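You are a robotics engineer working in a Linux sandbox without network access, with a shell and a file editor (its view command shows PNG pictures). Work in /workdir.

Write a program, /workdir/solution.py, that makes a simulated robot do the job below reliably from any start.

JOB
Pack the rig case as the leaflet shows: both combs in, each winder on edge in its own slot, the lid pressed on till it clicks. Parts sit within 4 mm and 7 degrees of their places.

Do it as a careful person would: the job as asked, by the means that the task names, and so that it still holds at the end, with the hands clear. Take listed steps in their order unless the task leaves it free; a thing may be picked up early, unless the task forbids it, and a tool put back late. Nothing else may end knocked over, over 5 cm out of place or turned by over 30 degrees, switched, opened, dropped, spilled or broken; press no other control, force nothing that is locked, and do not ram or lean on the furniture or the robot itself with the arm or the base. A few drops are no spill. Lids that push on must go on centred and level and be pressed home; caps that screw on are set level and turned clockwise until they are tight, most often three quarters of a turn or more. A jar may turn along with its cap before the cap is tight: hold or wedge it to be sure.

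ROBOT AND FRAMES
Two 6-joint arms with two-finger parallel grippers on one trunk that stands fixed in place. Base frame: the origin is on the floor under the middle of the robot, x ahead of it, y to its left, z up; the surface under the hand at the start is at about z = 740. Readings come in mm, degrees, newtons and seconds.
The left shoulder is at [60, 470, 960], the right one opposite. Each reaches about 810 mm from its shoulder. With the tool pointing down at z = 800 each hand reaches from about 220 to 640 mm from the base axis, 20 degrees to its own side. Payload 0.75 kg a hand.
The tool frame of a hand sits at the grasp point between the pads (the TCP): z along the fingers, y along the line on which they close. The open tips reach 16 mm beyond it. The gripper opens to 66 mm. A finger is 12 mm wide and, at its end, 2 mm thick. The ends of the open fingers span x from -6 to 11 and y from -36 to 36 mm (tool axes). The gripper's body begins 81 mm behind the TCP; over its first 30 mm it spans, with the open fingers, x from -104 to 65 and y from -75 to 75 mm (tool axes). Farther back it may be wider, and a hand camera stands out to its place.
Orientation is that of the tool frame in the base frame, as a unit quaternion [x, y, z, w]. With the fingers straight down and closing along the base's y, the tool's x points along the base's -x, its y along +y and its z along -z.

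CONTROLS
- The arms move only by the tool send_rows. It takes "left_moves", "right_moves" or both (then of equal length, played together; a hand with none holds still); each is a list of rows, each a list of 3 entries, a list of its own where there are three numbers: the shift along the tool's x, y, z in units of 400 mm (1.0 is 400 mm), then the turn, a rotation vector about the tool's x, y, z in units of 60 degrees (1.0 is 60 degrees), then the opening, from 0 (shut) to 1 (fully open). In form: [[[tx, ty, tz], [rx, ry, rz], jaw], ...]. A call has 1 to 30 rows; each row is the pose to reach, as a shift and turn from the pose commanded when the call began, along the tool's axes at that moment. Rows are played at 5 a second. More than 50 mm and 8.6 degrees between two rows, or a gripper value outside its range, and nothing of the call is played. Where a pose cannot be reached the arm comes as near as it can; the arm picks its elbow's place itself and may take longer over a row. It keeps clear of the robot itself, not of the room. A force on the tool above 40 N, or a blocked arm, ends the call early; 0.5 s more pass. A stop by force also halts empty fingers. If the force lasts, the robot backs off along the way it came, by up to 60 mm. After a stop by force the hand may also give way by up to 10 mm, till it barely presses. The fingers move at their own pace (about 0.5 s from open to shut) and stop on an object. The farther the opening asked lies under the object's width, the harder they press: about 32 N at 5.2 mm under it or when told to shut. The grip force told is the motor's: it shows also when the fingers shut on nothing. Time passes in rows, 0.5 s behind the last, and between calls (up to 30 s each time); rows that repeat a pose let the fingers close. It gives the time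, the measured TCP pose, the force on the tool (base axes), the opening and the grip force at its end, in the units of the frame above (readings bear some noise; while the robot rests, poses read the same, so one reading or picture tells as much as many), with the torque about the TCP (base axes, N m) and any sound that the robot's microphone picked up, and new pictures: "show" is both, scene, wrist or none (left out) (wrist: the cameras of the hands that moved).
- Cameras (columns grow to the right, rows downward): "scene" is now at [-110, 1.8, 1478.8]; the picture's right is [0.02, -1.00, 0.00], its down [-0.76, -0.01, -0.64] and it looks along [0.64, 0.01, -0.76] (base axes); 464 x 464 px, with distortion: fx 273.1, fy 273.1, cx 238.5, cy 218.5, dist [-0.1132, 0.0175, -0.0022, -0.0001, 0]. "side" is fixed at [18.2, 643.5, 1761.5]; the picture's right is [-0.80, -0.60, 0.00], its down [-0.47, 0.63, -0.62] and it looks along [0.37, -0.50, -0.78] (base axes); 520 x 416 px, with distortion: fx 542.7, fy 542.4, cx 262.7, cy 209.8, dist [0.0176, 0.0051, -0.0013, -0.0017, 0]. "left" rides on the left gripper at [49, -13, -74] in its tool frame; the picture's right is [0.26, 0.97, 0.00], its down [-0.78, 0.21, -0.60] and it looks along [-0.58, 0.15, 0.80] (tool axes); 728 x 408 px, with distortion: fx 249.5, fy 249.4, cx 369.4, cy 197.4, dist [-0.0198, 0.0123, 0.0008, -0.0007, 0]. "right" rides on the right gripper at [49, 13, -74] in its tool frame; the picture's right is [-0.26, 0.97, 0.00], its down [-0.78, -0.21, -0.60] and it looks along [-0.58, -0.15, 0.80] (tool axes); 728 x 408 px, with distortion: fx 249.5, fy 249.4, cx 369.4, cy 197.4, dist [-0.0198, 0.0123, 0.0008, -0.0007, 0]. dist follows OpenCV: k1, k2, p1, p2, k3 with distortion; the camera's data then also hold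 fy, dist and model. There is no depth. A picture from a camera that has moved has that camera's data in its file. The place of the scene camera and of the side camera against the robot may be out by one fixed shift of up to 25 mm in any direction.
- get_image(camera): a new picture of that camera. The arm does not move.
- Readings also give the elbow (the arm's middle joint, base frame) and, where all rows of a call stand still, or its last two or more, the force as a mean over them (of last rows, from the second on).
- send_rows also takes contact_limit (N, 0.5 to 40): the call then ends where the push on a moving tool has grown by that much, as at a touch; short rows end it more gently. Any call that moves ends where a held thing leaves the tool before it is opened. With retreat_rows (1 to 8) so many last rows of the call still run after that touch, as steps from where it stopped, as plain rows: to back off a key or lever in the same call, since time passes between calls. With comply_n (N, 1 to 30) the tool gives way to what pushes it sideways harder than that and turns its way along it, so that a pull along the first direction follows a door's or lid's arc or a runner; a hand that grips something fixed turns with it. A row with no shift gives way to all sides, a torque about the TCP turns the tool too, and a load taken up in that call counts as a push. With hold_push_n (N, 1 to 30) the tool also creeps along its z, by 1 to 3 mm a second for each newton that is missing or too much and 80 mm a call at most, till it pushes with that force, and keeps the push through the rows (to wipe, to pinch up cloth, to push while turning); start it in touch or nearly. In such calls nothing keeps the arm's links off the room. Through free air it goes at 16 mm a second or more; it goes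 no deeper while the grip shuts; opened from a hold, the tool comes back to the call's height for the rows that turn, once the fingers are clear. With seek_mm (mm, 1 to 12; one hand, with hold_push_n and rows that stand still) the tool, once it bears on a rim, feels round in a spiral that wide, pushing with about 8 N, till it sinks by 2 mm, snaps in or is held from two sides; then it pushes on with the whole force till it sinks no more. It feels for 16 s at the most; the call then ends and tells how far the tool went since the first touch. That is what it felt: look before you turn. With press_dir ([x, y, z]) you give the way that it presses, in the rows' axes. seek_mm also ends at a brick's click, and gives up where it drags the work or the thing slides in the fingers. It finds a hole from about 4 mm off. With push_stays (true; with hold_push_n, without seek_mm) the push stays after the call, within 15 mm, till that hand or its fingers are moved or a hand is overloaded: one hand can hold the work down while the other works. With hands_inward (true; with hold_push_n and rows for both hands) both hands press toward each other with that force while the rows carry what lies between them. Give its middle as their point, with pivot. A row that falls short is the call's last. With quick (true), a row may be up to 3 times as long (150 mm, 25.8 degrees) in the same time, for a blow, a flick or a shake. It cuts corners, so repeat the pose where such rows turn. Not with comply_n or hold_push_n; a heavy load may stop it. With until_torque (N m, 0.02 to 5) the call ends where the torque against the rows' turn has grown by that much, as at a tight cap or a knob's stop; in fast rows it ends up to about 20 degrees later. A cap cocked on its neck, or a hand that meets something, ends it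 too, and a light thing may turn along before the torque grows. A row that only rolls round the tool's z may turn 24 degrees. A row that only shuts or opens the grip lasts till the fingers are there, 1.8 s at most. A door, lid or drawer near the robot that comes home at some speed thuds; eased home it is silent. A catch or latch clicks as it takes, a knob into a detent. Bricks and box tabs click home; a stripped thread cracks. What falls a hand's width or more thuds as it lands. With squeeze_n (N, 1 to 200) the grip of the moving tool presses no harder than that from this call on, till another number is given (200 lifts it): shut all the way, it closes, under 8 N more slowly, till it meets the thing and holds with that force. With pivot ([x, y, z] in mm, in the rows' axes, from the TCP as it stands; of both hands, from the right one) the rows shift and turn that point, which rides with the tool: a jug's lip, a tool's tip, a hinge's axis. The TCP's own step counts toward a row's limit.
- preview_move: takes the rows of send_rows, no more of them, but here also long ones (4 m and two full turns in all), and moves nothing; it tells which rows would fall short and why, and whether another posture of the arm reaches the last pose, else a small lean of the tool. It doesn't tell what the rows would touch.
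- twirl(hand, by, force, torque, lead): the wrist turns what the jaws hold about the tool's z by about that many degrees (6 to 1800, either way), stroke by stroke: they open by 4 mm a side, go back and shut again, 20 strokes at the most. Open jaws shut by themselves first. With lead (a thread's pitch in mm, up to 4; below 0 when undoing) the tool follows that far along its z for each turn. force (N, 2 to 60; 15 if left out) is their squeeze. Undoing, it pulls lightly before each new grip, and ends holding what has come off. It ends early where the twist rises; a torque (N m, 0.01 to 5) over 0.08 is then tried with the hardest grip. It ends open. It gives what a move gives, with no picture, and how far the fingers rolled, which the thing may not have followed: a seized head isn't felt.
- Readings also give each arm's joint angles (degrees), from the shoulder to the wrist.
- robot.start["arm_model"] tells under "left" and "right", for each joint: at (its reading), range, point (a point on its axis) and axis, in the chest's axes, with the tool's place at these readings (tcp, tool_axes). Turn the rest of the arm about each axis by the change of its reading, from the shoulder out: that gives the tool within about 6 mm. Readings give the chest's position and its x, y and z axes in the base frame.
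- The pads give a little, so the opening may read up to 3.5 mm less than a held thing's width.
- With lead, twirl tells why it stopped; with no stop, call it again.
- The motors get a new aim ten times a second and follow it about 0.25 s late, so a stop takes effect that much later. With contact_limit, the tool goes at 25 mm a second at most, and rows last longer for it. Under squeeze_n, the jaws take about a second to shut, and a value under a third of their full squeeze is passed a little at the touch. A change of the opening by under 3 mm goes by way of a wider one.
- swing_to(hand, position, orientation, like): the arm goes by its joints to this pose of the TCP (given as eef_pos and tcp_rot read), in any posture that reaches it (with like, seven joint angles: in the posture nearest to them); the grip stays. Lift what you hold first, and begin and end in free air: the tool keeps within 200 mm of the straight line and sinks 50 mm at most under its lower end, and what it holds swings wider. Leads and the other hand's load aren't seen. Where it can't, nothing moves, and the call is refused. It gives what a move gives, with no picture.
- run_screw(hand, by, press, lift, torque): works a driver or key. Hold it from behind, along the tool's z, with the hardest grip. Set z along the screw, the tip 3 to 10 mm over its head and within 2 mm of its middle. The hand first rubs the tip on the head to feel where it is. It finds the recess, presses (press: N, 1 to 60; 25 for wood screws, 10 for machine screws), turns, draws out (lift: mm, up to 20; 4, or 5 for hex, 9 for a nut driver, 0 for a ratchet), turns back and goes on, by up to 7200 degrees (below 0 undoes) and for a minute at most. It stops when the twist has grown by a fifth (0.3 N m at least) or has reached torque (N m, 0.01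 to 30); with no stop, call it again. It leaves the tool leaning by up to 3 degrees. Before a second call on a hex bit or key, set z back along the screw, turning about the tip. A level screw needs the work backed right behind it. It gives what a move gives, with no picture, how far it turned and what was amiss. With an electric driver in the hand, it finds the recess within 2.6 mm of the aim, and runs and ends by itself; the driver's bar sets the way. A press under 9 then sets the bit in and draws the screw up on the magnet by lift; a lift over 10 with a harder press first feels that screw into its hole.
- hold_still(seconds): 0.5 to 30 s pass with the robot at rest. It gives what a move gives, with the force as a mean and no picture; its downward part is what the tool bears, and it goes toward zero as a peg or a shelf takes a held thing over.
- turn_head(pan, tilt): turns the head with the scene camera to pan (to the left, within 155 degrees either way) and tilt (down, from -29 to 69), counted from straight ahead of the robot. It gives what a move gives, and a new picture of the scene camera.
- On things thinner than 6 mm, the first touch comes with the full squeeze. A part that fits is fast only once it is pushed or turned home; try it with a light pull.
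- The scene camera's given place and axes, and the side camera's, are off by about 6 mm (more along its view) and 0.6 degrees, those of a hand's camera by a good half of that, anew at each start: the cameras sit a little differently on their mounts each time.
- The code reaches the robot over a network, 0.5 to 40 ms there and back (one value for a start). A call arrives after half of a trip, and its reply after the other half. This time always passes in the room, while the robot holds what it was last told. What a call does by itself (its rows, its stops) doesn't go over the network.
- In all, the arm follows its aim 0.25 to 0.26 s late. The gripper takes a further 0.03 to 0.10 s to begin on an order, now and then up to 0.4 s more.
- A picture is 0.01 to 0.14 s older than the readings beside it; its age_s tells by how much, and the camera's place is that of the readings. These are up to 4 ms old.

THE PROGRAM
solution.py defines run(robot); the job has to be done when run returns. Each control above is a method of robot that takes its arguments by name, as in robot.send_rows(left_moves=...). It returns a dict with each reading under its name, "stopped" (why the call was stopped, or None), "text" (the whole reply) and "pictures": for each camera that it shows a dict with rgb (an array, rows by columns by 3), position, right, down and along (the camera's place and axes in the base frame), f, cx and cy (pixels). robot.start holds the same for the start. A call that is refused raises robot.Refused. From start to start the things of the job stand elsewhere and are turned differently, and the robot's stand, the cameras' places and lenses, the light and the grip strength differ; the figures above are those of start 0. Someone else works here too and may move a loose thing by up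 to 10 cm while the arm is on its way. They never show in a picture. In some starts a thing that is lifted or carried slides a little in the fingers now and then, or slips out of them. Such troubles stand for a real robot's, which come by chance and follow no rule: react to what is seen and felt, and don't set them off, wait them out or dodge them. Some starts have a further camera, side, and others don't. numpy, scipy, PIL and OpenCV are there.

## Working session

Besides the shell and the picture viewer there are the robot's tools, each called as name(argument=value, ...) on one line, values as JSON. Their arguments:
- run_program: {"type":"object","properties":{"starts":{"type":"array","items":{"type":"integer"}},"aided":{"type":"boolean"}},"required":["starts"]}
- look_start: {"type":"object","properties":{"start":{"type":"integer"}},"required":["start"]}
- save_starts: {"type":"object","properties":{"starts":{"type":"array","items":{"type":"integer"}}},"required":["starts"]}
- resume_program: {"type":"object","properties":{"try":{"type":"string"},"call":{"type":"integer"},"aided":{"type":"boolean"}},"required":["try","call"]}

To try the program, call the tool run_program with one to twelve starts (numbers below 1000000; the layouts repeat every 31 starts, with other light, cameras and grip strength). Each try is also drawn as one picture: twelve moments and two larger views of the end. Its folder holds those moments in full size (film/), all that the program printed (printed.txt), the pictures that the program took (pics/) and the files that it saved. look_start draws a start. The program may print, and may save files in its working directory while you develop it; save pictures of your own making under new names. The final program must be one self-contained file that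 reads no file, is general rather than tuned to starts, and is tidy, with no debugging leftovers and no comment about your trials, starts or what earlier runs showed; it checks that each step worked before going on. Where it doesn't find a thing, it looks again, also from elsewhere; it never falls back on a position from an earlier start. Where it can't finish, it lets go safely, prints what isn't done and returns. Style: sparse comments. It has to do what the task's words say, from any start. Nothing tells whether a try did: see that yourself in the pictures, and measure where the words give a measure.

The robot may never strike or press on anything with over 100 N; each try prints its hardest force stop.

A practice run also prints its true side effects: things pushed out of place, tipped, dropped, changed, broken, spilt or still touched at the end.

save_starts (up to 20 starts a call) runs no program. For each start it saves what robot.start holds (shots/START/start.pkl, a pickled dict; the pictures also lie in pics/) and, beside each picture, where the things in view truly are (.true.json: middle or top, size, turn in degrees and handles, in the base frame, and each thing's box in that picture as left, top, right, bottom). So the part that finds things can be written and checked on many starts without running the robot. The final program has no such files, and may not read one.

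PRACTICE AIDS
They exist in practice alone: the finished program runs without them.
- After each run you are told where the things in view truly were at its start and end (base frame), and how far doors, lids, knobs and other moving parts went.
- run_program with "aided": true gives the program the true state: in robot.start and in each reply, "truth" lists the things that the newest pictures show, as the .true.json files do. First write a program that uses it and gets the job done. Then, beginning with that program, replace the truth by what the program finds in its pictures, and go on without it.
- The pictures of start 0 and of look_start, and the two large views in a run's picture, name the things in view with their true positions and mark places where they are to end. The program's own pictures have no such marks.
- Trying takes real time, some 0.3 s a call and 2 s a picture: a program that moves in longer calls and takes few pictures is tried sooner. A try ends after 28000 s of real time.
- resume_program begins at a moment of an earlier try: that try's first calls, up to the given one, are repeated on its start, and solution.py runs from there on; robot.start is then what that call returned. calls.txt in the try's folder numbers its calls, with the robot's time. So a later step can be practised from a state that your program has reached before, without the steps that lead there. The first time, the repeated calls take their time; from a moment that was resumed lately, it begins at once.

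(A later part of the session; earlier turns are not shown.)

```bash
cd /workdir && ls && wc -l src/*.py
```

```text
G.json
__pycache__
aid.py
along.py
bun.py
bun2.py
desc.py
dev.py
drift.py
ds
dsl.py
ed.py
exp.py
expo.py
fin.py
final.py
final_031.py
fing.py
fitlid.py
fr.py
fr2.py
goodbad.py
held.py
kerr.pkl
kerr.py
kerr2.py
keys.py
lag.pkl
lagdata.py
lagfit.py
leaf.pkl
leafmos.py
lg.sh
mk.sh
mkcomb.py
mkds.py
mkds2.py
mkfol.py
mkheld.py
mklid.py
moved.py
pic.py
pics
plantest.py
probe_lib.py
pt.sh
rec.py
replay.py
res.py
rp.py
runs
see.py
shots
snap.py
solution.py
src
src_015
src_018
src_020
src_024
src_025
src_027
src_old
start0
t1.py
tab.py
tab.txt
tb.py
tch.py
tcomb.py
tcomb2.py
tconf.py
tconf2.py
tcrowd.py
tf.py
tfol.py
tfol2.py
tg.py
th.py
thp.py
thv.py
tl.py
tl2.py
tleaf.py
tleaf2.py
tleaf3.py
tlid.py
tmap.py
tprev.py
tsearch.py
tslide.py
v
x_drag.py
  169 src/a_geom.py
  359 src/b_vision.py
   52 src/c_fingers.py
  169 src/d_kit.py
  190 src/e_arm.py
  237 src/f_cell.py
  279 src/g_find.py
  178 src/h_plan.py
  210 src/i_pack.py
  106 src/j_run.py
 1949 total
```

```bash
cd /workdir && cat lg.sh && ls -d */*032* 2>/dev/null; find . -maxdepth 3 -name "*032_start18610*"
```

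```text
#!/bin/bash
# lg.sh run from to
awk -F'[[ ]' -v a=$2 -v b=$3 '($2>=a&&$2<=b)' runs/$1/log.txt | grep -v "follow case" | sed 's/ winder//; s/moved \[[^]]*\]//; s/corr \[[^]]*\]//; s/ [0-9]*s\]/]/; s/  */ /g' | cut -c1-${4:-170}
runs/032_start15510
runs/032_start18610
runs/032_start9310
./runs/032_start18610
```

```bash
cd /workdir && cat src/a_geom.py src/b_vision.py
```

```text
import collections
import contextlib
import itertools

import cv2
import numpy as np
from scipy import ndimage, optimize
from scipy.spatial.transform import Rotation

DEG = np.pi / 180
EX, EY, EZ = np.eye(3)
SIDES = (-1, 1)


# ---------------------------------------------------------------- geometry

def rot(vector):
    return cv2.Rodrigues(np.asarray(vector, float))[0]


def rotvec(R):
    return Rotation.from_matrix(R[:3, :3]).as_rotvec()


def pose(p=(0, 0, 0), R=None):
    T = np.eye(4)
    T[:3, 3] = p
    if R is not None:
        T[:3, :3] = R
    return T


def turn(axis, degrees):
    return pose(R=rot(np.asarray(axis) * degrees * DEG))


def inv(T):
    return pose(-T[:3, :3].T @ T[:3, 3], T[:3, :3].T)


def apply(T, points):
    if T.ndim > 2:
        return points @ np.swapaxes(T[..., :3, :3], -1, -2) + T[..., None, :3, 3]
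    return np.asarray(points) @ T[:3, :3].T + T[:3, 3]


def shifted(T, offset):
    return pose(offset) @ T


def about(point, T):
    return pose(point) @ T @ pose(-np.asarray(point))


def nudged(T, twist):
    """T shifted by twist[:3] and turned about its own origin by twist[3:], in outer axes."""
    return pose(T[:3, 3] + twist[:3], rot(twist[3:]) @ T[:3, :3])


def gap(A, B):
    """The twist that nudges A onto B."""
    return np.r_[B[:3, 3] - A[:3, 3], rotvec(B[:3, :3] @ A[:3, :3].T)]


def norm(v):
    return np.linalg.norm(v, axis=-1)


def unit(v):
    return v / np.maximum(norm(v), 1e-9)[..., None]


def apart(A, B):
    """The distance in mm and the angle in degrees between two poses."""
    twist = gap(A, B)
    return norm(twist[:3]), norm(twist[3:]) / DEG


def heading(direction):
    return np.arctan2(direction[1], direction[0]) / DEG


def cheapest(options):
    return min(options, key=lambda option: option[0])


def lattice(lo, hi, step=np.inf):
    """Points that fill a box, no farther apart than `step`; by default just its corners."""
    counts = np.maximum(np.ceil((np.asarray(hi) - lo) / step), 1).astype(int) + 1
    return np.stack(np.meshgrid(*map(np.linspace, lo, hi, counts), indexing='ij'), -1).reshape(-1, len(lo))


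def disc(radius):
    return cv2.getStructuringElement(cv2.MORPH_ELLIPSE, (2 * radius + 1,) * 2)


def lever(offset):
    """Maps a twist about one point to the same motion about a point `offset` away."""
    M = np.eye(6)
    M[:3, 3:] = np.cross(np.eye(3), offset).T
    return M


def twice(T):
    return np.kron(np.eye(2), T[:3, :3])


def spread(mm, degrees, T=np.eye(3)):
    """A twist covariance from deviations along and about the axes of T."""
    deviations = np.r_[np.broadcast_to(mm, 3), np.broadcast_to(degrees, 3) * DEG]
    return twice(T) @ np.diag(deviations ** 2) @ twice(T).T


class Kinematics:
    """A turret, shoulder and elbow with a spherical wrist; the turret angle counts to the left."""

    JOINTS = [0, 1, 3, 4, 5, 6]

    def __init__(self, model, chest):
        points = np.array(model['point'], float) + chest
        self.sign = np.ones(6)
        self.sign[[0, 3, 5]] = np.sign(model['axis'][0][2])
        self.limits = np.sort(np.array(model['range'])[self.JOINTS] * self.sign[:, None]) * DEG
        self.shoulder = points[1]
        upper = points[3] - points[1]
        self.upper, self.fore = norm(upper), norm(points[5] - points[3])
        self.hand = norm(np.array(model['tcp']) + chest - points[5])
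        outward = upper @ turn(EZ, model['at'][0] * self.sign[0])[:3, 0]
        self.bend = np.arctan2(outward, upper[2]) - model['at'][1] * DEG

    def angles(self, reading):
        return np.array(reading)[self.JOINTS] * self.sign * DEG

    def chain(self, q):
        """The tool's pose, with a point on each joint's axis and the axes."""
        R0 = rot(EZ * q[0])
        elbow = self.shoulder + R0 @ rot(EY * (q[1] + self.bend)) @ EZ * self.upper
        R2 = R0 @ rot(EY * (q[1] + q[2]))
        wrist = elbow + R2[:, 2] * self.fore
        R3 = R2 @ rot(EZ * q[3])
        R = R3 @ rot(EY * q[4]) @ rot(EZ * q[5])
        points = np.array([self.shoulder, self.shoulder, elbow, wrist, wrist, wrist])
        axes = np.array([EZ, R0[:, 1], R0[:, 1], R2[:, 2], R3[:, 1], R[:, 2]])
        return pose(wrist + R[:, 2] * self.hand, R), points, axes

    def forward(self, q):
        return self.chain(q)[0]

    def jacobian(self, q):
        T, points, axes = self.chain(q)
        return np.vstack([np.cross(axes, T[:3, 3] - points).T, axes.T])

    def inverse(self, T):
        """Joint angles for a pose or a stack of poses; NaN where the arm is too short."""
        R = T[..., :3, :3]
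        w = T[..., :3, 3] - R[..., 2] * self.hand - self.shoulder
        a, b, d = self.upper, self.fore, norm(w)
        with np.errstate(invalid='ignore'):
            q0 = np.arctan2(w[..., 1], w[..., 0])
            slope = np.arccos(w[..., 2] / d)
            q1 = slope - np.arccos((a * a + d * d - b * b) / (2 * a * d)) - self.bend
            q12 = slope + np.arccos((b * b + d * d - a * a) / (2 * b * d))
        c0, s0, c, s = np.cos(q0), np.sin(q0), np.cos(q12), np.sin(q12)
        rows = [[c0 * c, s0 * c, -s], [-s0, c0, 0 * c], [c0 * s, s0 * s, c]]
        W = np.moveaxis(np.array(rows), (0, 1), (-2, -1)) @ R
        q3 = np.arctan2(W[..., 1, 2], W[..., 0, 2])
        q4 = np.arccos(np.clip(W[..., 2, 2], -1, 1))
        q5 = np.arctan2(W[..., 2, 1], -W[..., 2, 0])
        return np.stack([q0, q1, q12 - q1, q3, q4, q5], -1)


# ---------------------------------------------------------------- edge fitting

PAINTS = {
    'none': (90, 90, 90), 'table': (175, 140, 100), 'board': (118, 122, 118), 'line': (190, 192, 188),
    'block': (175, 142, 95), 'case': (48, 49, 53), 'rib': (105, 107, 112), 'comb': (205, 205, 200),
    'slot': (150, 150, 146), 'mat': (84, 85, 89), 'pane': (62, 76, 76), 'paper': (210, 210, 210),
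    'red': (170, 38, 42), 'orange': (220, 112, 40), 'yellow': (205, 172, 38), 'green': (48, 128, 58),
    'blue': (34, 76, 168),
}
HUES = {'red': (8, 45, .35), 'orange': (48, 71, .52), 'yellow': (75, 108, .4),
        'green': (115, 190, .25), 'blue': (205, 260, .25)}
PAINT = {name: i for i, name in enumerate(PAINTS)}
OPPONENT = np.array([[1 / 3, 1, .5], [1 / 3, -1, .5], [1 / 3, 0, -1]], np.float32)
SIDE_SHADE = -0.45


def features(rgb):
    """Log brightness, red against green, yellow against blue."""
    return np.log(np.asarray(rgb, np.float32) + 12) @ OPPONENT


LOOKS = features(list(PAINTS.values()))


def colour_masks(looks, slack=0):
    """Which pixels show each colour, given their features relative to grey; with slack, also under glare."""
    hue, purity = np.arctan2(looks[..., 2], looks[..., 1]) / DEG % 360, norm(looks[..., 1:])
    return {colour: (hue > a - 10 * slack) & (hue < b + 10 * slack) & (purity > least * (1 - .55 * slack))
            for colour, (a, b, least) in HUES.items()}


def box(x, y, z, paint):
    return [min(x), min(y), min(z), max(x), max(y), max(z), PAINT[paint]]


class Shape:
    """A rigid set of boxes with points strewn along their edges."""

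    def __init__(self, boxes, step=1.5):
        boxes = np.array(boxes, float)
        self.lo, self.hi, self.paint = boxes[:, :3], boxes[:, 3:6], boxes[:, 6].astype(int)
        self.extent, self.panes = np.array([self.lo.min(0), self.hi.max(0)]), self.paint == PAINT['pane']
        rows = []
        for i, size in enumerate(self.hi - self.lo):
            if self.paint[i] == PAINT['table']:
                continue
            for axis, a, b in itertools.product(range(3), (0, 1), (0, 1)):
                pitch = step if size[axis] < 300 else 2 * step
                n = int(round(size[axis] / pitch))
                part = np.tile(np.r_[np.roll([0., a, b], axis), axis, i, pitch, len(rows)], (n, 1))
                part[:, axis] = (np.arange(n) + .5) / max(n, 1)
                rows.append(part)
        rows = np.vstack(rows)
        fraction, owner = rows[:, :3], rows[:, 4].astype(int)
        self.points = self.lo[owner] + fraction * (self.hi - self.lo)[owner]
        self.along = np.eye(3)[rows[:, 3].astype(int)]
        self.faces = (2 * fraction - 1) * (1 - self.along)
        self.step, self.edge = rows[:, 5], rows[:, 6].astype(int)


def slabs(origin, rays, lo, hi):
    step = 1 / np.where(abs(rays) < 1e-7, 1e-7, rays).astype(np.float32).T[:, :, None]
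    a = (lo - origin).astype(np.float32).T[:, None] * step
    b = (hi - origin).astype(np.float32).T[:, None] * step
    enter = np.minimum(a, b)
    near, far = enter.max(0), np.maximum(a, b).min(0)
    return np.where((near <= far) & (far > 0), near, np.inf), enter


def cast(origin, rays, bodies):
    """What each ray meets first among (shape, pose) pairs: distance, paint, body, how far the face looks up."""
    depth, upward = np.full(len(rays), np.inf), np.ones(len(rays))
    paint, owner = np.zeros(len(rays), int), np.full(len(rays), -1)
    for k, (shape, T) in enumerate(bodies):
        o, d = apply(inv(T), origin), rays @ T[:3, :3]
        i = np.flatnonzero(slabs(o, d, shape.extent[:1], shape.extent[1:])[0][:, 0] < depth)
        if not len(i):
            continue
        near, enter = slabs(o, d[i], shape.lo, shape.hi)
        near[:, shape.panes] = np.inf
        rows, first = np.arange(len(i)), near.argmin(1)
        closer = near[rows, first] < depth[i]
        i, rows, first = i[closer], rows[closer], first[closer]
        depth[i], paint[i], owner[i] = near[rows, first], shape.paint[first], k
        axis = enter[:, rows, first].argmax(0)
        upward[i] = -np.sign(d[i, axis]) * T[2, axis]
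    return depth, paint, owner, upward


def panes_crossed(origin, rays, depth, bodies):
    """How many see-through faces tint each ray; the walls of a shell show from its inside only."""
    count = np.zeros(len(rays))
    for shape, T in bodies:
        if shape.panes.any():
            d, lo, hi = rays @ T[:3, :3], shape.lo[shape.panes], shape.hi[shape.panes]
            outward = d[:, :2] @ (lo + hi).T[:2] >= 0
            count += (outward & (slabs(apply(inv(T), origin), d, lo, hi)[0] < depth[:, None])).sum(1)
    return count


class Edges:
    """Model points with their edge's direction and the change of colour across it; at folds it may go either way."""

    def __init__(self, points, along, change, variance=1.5, folds=False):
        self.points, self.along, self.change, self.variance, self.folds = points, along, change, variance, folds
        weight = change * [0.25, 1, 1]
        self.weight = (weight / np.maximum((weight * change).sum(1), 1e-6)[:, None]).astype(np.float32)

    def __len__(self):
        return len(self.points)

    def moved(self, T):
        return Edges(apply(T, self.points), self.along @ T[:3, :3].T, self.change, self.variance, self.folds)


class Fit:
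    def __init__(self, motion, cov, matched=0, shown=0):
        self.motion, self.cov, self.matched, self.shown = motion, cov, matched, shown
        self.share = matched / max(shown, 1)
        self.evidence = matched * self.share ** 2
        self.info, self.pull = np.zeros((6, 6)), np.zeros(6)


class View:
    """One picture with its lens, its camera's pose and the pixels that are not hidden."""

    def __init__(self, picture, reach=480., spacing=4.):
        self.reach, self.spacing = reach, spacing
        self.rgb = np.asarray(picture['rgb'], np.float32)
        self.features = features(cv2.GaussianBlur(self.rgb, (0, 0), 0.7))
        self.focal = np.array([picture['f'], picture.get('fy', picture['f'])])
        self.centre = np.array([picture['cx'], picture['cy']])
        self.dist = np.array(picture.get('dist', np.zeros(5)), float)
        u, _, vt = np.linalg.svd(np.c_[picture['right'], picture['down'], picture['along']])
        self.pose = pose(picture['position'], u @ vt)
        self.clear = np.zeros(self.rgb.shape[:2], np.uint8)
        self.clear[2:-2, 2:-2] = 1
        looks = self.features[::4, ::4].reshape(-1, 3)
        dull = looks[(norm(looks[:, 1:]) < .22) & (looks[:, 0] > 4.4) & (looks[:, 0] < 5.45)]
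        self.features[..., 1:] -= np.median(np.vstack([dull, np.zeros((200, 3))]), 0)[1:].astype(np.float32)

    def project(self, points):
        c = apply(inv(self.pose), points)
        x, y = np.moveaxis(c[..., :2] / np.maximum(c[..., 2:], 1.), -1, 0)
        k1, k2, p1, p2, k3 = self.dist
        r = np.minimum(x * x + y * y, 4)
        gain = 1 + r * (k1 + r * (k2 + r * k3))
        a, b = np.clip(x, -2, 2), np.clip(y, -2, 2)
        bent = [x * gain + 2 * p1 * a * b + p2 * (r + 2 * a * a), y * gain + p1 * (r + 2 * b * b) + 2 * p2 * a * b]
        return np.stack(bent, -1) * self.focal + self.centre

    def rays(self, pixels):
        flat = (np.asarray(pixels, float).reshape(-1, 1, 2) - self.centre) / self.focal
        xy = cv2.undistortPoints(flat, np.eye(3), self.dist)[:, 0]
        return unit(np.c_[xy, np.ones(len(xy))]) @ self.pose[:3, :3].T

    def shows(self, pixels):
        h, w = self.clear.shape
        return self.clear[np.clip(pixels[..., 1] + .5, 0, h - 1).astype(int),
                          np.clip(pixels[..., 0] + .5, 0, w - 1).astype(int)] > 0

    def sees(self, points):
        return self.shows(self.project(points)) & ((points - self.pose[:3, 3]) @ self.pose[:3, 2] > 10)

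    def hide(self, corners, margin=2):
        """Masks the convex body with these corners."""
        depth = (corners - self.pose[:3, 3]) @ self.pose[:3, 2] - 4
        cuts = [corners[i] + (corners[j] - corners[i]) * depth[i] / (depth[i] - depth[j])
                for i in np.flatnonzero(depth > 0) for j in np.flatnonzero(depth <= 0)]
        if depth.max() > 0:
            hull = cv2.convexHull(np.round(self.project(np.vstack([corners[depth > 0]] + cuts))).astype(np.int32))
            cv2.fillConvexPoly(self.clear, hull, 0)
            cv2.polylines(self.clear, [hull], True, 0, 2 * margin + 1)

    def across(self, points, along):
        """Pixels, unit normals in the picture and pixels per mm along the edge."""
        pixels = self.project(points)
        tangent = self.project(points + along * .5) - pixels
        return pixels, unit(tangent)[:, ::-1] * [1, -1], 2 * norm(tangent)

    def edges(self, bodies, others, spacing):
        """The edges of the (shape, pose) pairs that should show among the others."""
        eye, found = self.pose[:3, 3], []
        for shape, T in bodies:
            toward, points = apply(inv(T), eye) - shape.points, apply(T, shape.points)
            i = ((shape.faces * toward).max(1) > 0) & (norm(toward) < self.reach) & self.sees(points)
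            points, along = points[i], shape.along[i] @ T[:3, :3].T
            pixels, normals, scale = self.across(points, along)
            keep = np.diff(np.cumsum(scale * shape.step[i]) // spacing, prepend=0) > 0
            edge = shape.edge[i][keep]
            found.append([a[keep] for a in (points, along, pixels, normals)] + [np.bincount(edge)[edge]])
        points, along, pixels, normals, in_line = (np.concatenate(a) for a in zip(*found))
        if not len(points):
            return Edges(points, along, points)
        rays = self.rays(np.vstack([pixels - .6 * normals, pixels + .6 * normals]))
        depth, paint, owner, upward = (a.reshape(2, -1) for a in cast(eye, rays, [*bodies, *others]))
        look = LOOKS[paint].astype(float)
        look[..., 0] += SIDE_SHADE * (1 - np.clip(upward, 0, 1)) * (paint != PAINT['case'])
        own, other = (panes_crossed(eye, rays, depth.ravel(), group).reshape(2, -1) for group in (bodies, others))
        look += (1 - .55 ** (own + other))[..., None] * (LOOKS[PAINT['pane']] - look)
        change = look[1] - look[0]
        off = depth - norm(points - eye)
        slack = 1.5 + .015 * norm(points - eye)
        solid = ((owner < len(bodies)) & (abs(off) < slack)).any(0) & (norm(change) > .25)
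        keep = (solid | (own[0] != own[1]) & (norm(change) > .09)) & (off.min(0) > -slack)
        folds = (paint[0] == paint[1]) & (paint[0] >= PAINT['red'])
        return Edges(points[keep], along[keep], change[keep], 1 + .07 * in_line[keep], folds[keep, None])

    @staticmethod
    def strip(image, pixels, normals, offsets):
        at = (pixels[:, None] + offsets[..., None] * normals[:, None]).astype(np.float32)
        return cv2.remap(image, at, None, cv2.INTER_LINEAR, borderMode=cv2.BORDER_REPLICATE), at

    def responses(self, edges, pixels, normals, reach):
        """How much each place across each edge looks like that edge, 0 to 1."""
        strip, at = self.strip(self.features, pixels, normals, np.arange(-reach - 1.5, reach + 2)[None])
        step = strip[:, 3:] - strip[:, :-3]
        response = np.einsum('ntc,nc->nt', step, edges.weight)
        response = np.maximum(response, -.7 * response * edges.folds)
        scale = np.array([.5, 1, 1], np.float32)
        agree = response * norm(edges.change * scale)[:, None] / (norm(step * scale) + .01)
        shown = self.shows(at)
        response = np.tanh(np.maximum(response - .06, 0) * 2.2) * np.clip(agree * 2 - .5, 0, 1)
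        return response, shown[:, 3:] & shown[:, :-3]

    def sharpen(self, pixels, normals, offsets):
        """The steepest place of the colour step near each offset, to a fraction of a pixel."""
        grid = np.arange(-3, 3.1, .5)
        strip = self.strip(self.rgb, pixels, normals, offsets[:, None] + grid)[0]
        slope = np.einsum('ntc,nc->nt', strip[:, 2:] - strip[:, :-2], strip[:, 9] - strip[:, 3])
        slope = np.maximum(slope - .45 * slope[:, 2:-2].max(1, keepdims=True), 1e-6)
        return offsets + slope @ grid[1:-1] / slope.sum(1)

    def linearise(self, edges, motion, pivot):
        points = apply(motion, edges.points)
        pixels, normals, _ = self.across(points, edges.along @ motion[:3, :3].T)
        shift = ((self.project(points + .1 * np.eye(3)[:, None]) - pixels) * normals).sum(-1).T * 10
        return pixels, normals, np.c_[shift, np.cross(points - apply(motion, pivot), shift)]

    def search(self, edges, pivot, cov):
        """The twist about the pivot that lays the most edges on their like; an annealed random search."""
        pixels, normals, J = self.linearise(edges, np.eye(4), pivot)
        root = np.linalg.cholesky(cov)
        _, sizes, axes = np.linalg.svd(J @ root / np.sqrt(len(J)), full_matrices=False)
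        root = root @ axes.T
        A = (J @ root).T.astype(np.float32)
        reach = int(np.clip(3 * np.percentile(norm(A.T), 90), 6, 110))
        response, shown = self.responses(edges, pixels, normals, reach)
        response = np.where(shown, response, 0).astype(np.float32)
        base = np.arange(len(J)) * (2 * reach + 1)
        random = np.random.default_rng(0)
        z = np.vstack([np.zeros(6), random.normal(size=(2000, 6)) * random.uniform(.4, 1.5, (2000, 1))])
        width = np.clip(.3 * sizes[1], 1.5, 9)
        while True:
            size = 2 * int(round(width * .75)) + 1
            soft = ndimage.uniform_filter1d(ndimage.maximum_filter1d(response, size), size)
            soft = np.where(shown, soft, np.maximum(soft, .25))
            soft[:, [0, -1]] = .1
            at = np.clip(z.astype(np.float32) @ A + (reach + .5), 0, 2 * reach).astype(np.int32)
            score = soft.ravel()[at + base].mean(1) - (z * z).sum(1) * max(.003, .5 / len(J))
            best = z[np.argsort(-score)[:30]]
            if width <= 1.5:
                return root @ best[0]
            jitter = random.normal(size=(750, 6)) * np.minimum(.5, .45 * width / np.maximum(sizes, 1e-6))
            z = np.vstack([best, np.repeat(best, 25, 0) + jitter])
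            width *= .7

    def match(self, edges, pixels, normals, width):
        reach = int(2 * width + 1)
        response, shown = self.responses(edges, pixels, normals, reach)
        grid = np.arange(-reach, reach + 1)
        peaks = response * shown * (response >= ndimage.maximum_filter1d(response, 3))
        peaks[:, [0, -1]] = 0
        k = (peaks * np.exp(-.5 * (grid / (1.3 * width)) ** 2)).argmax(1)
        strength = peaks[np.arange(len(k)), k]
        return self.sharpen(pixels, normals, grid[k]), np.where(strength > .15, strength, 0), shown[:, reach]

    def fit(self, edges_at, pivot, cov, wide=True):
        """The rigid motion of a model, with prior `cov` about `pivot`, that matches the picture.

        edges_at(motion) gives the model's visible edges after such a motion."""
        twist, prior = np.zeros(6), np.linalg.inv(cov)

        def motion():
            return nudged(pose(pivot), twist) @ pose(-pivot)

        if wide:
            edges = edges_at(motion())
            if len(edges) >= 8:
                twist = self.search(edges, pivot, cov)
        for widths in ((5, 3), (2, 1.4, 1.2)) if wide else ((2.5, 1.6, 1.2),):
            edges, start = edges_at(motion()), motion()
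            if len(edges) < 8:
                return Fit(np.eye(4), cov)
            for width in widths:
                pixels, normals, J = self.linearise(edges, motion() @ inv(start), apply(start, pivot))
                offset, strength, shown = self.match(edges, pixels, normals, width)
                step = np.zeros(6)
                for _ in range(4):
                    weight = strength / (1 + ((offset - J @ step) / (.7 * width)) ** 2) ** 2 / edges.variance
                    info = J.T @ (J * weight[:, None])
                    step = np.linalg.solve(info + prior, J.T @ (weight * offset) - prior @ twist)
                twist = np.r_[twist[:3] + step[:3], rotvec(rot(step[3:]) @ rot(twist[3:]))]
        good = (strength > 0) & (abs(offset - J @ step) < 1.3)
        result = Fit(motion(), np.linalg.inv(info + prior), good.sum(), (shown | good).sum())
        result.info, result.pull = info, (info + prior) @ twist
        return result

    def locate(self, bodies, others, cov, wide=True):
        """Corrects the camera's pose against bodies that stand still."""
        guess = self.pose

        def edges_at(motion):
            self.pose = inv(motion) @ guess
            edges = self.edges(bodies, others, 1.75 * self.spacing)
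            self.pose = guess
            return edges.moved(motion)

        result = self.fit(edges_at, guess[:3, 3], cov, wide)
        result.pose = inv(result.motion) @ guess
        return result

    def track(self, body, others, cov, wide=True):
        """Corrects a body's pose."""
        shape, T = body
        result = self.fit(lambda motion: self.edges([(shape, motion @ T)], others, self.spacing), T[:3, 3], cov, wide)
        result.pose = result.motion @ T
        return result

    def slide(self, thing, T, others):
        """How far along its length a coloured bar lies from T, and the length in mm that still does not agree."""
        lo, hi, eye = thing.patch[0], thing.patch[-1], self.pose[:3, 3]
        origin, marks = apply(inv(T), eye), np.arange(-hi[0] - 30, hi[0] + 30)
        points = apply(T, np.outer(marks, EX) + np.clip(origin, lo + 3.5, hi - 3.5) * [0, 1, 1])
        rays, pixels = unit(points - eye), self.project(points)
        depth, paint, _, _ = cast(eye, rays, others)
        behind = depth - norm(points - eye)
        telling = self.sees(points) & (behind > 0) & (paint != PAINT[thing.colour])
        uncluttered = (paint > PAINT['table']) | (behind < 45)
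        looks = cv2.remap(self.features, pixels[None].astype(np.float32), None, cv2.INTER_LINEAR)[0]
        offsets = np.outer(np.arange(-30, 30.1, .5), EX)
        covered = np.isfinite(slabs(origin, rays @ T[:3, :3], lo + offsets, hi + offsets)[0])
        surely, maybe = (masks[thing.colour][:, None] for masks in (colour_masks(.65 * looks), colour_masks(looks, 1)))
        wrong = np.where(covered, ~maybe, surely & uncluttered[:, None])[telling].sum(0)
        best = np.argmin(wrong + .3 * norm(offsets))
        return offsets[best], wrong[best]

    def belies(self, comb, T):
        """Whether a comb at T shows a plain face where its slots should be, or slots on its back."""
        facing, marks = unit(apply(inv(T), self.pose[:3, 3]))[2], np.arange(-2.5 * SLOT_PITCH, 2.5 * SLOT_PITCH)
        points = apply(T, np.outer(marks, EX) + np.sign(facing) * comb.half[2] * EZ)
        seen = self.sees(points)
        if abs(facing) < .6 or seen.mean() < .5:
            return False
        light = cv2.remap(self.features, self.project(points[None, seen]).astype(np.float32), None, cv2.INTER_LINEAR)
        bands = (light - light.mean(1))[0, :, 0] * np.exp(2j * np.pi * marks[seen] / SLOT_PITCH)
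        return (abs(bands.mean()) > .055) != (facing > 0)
```

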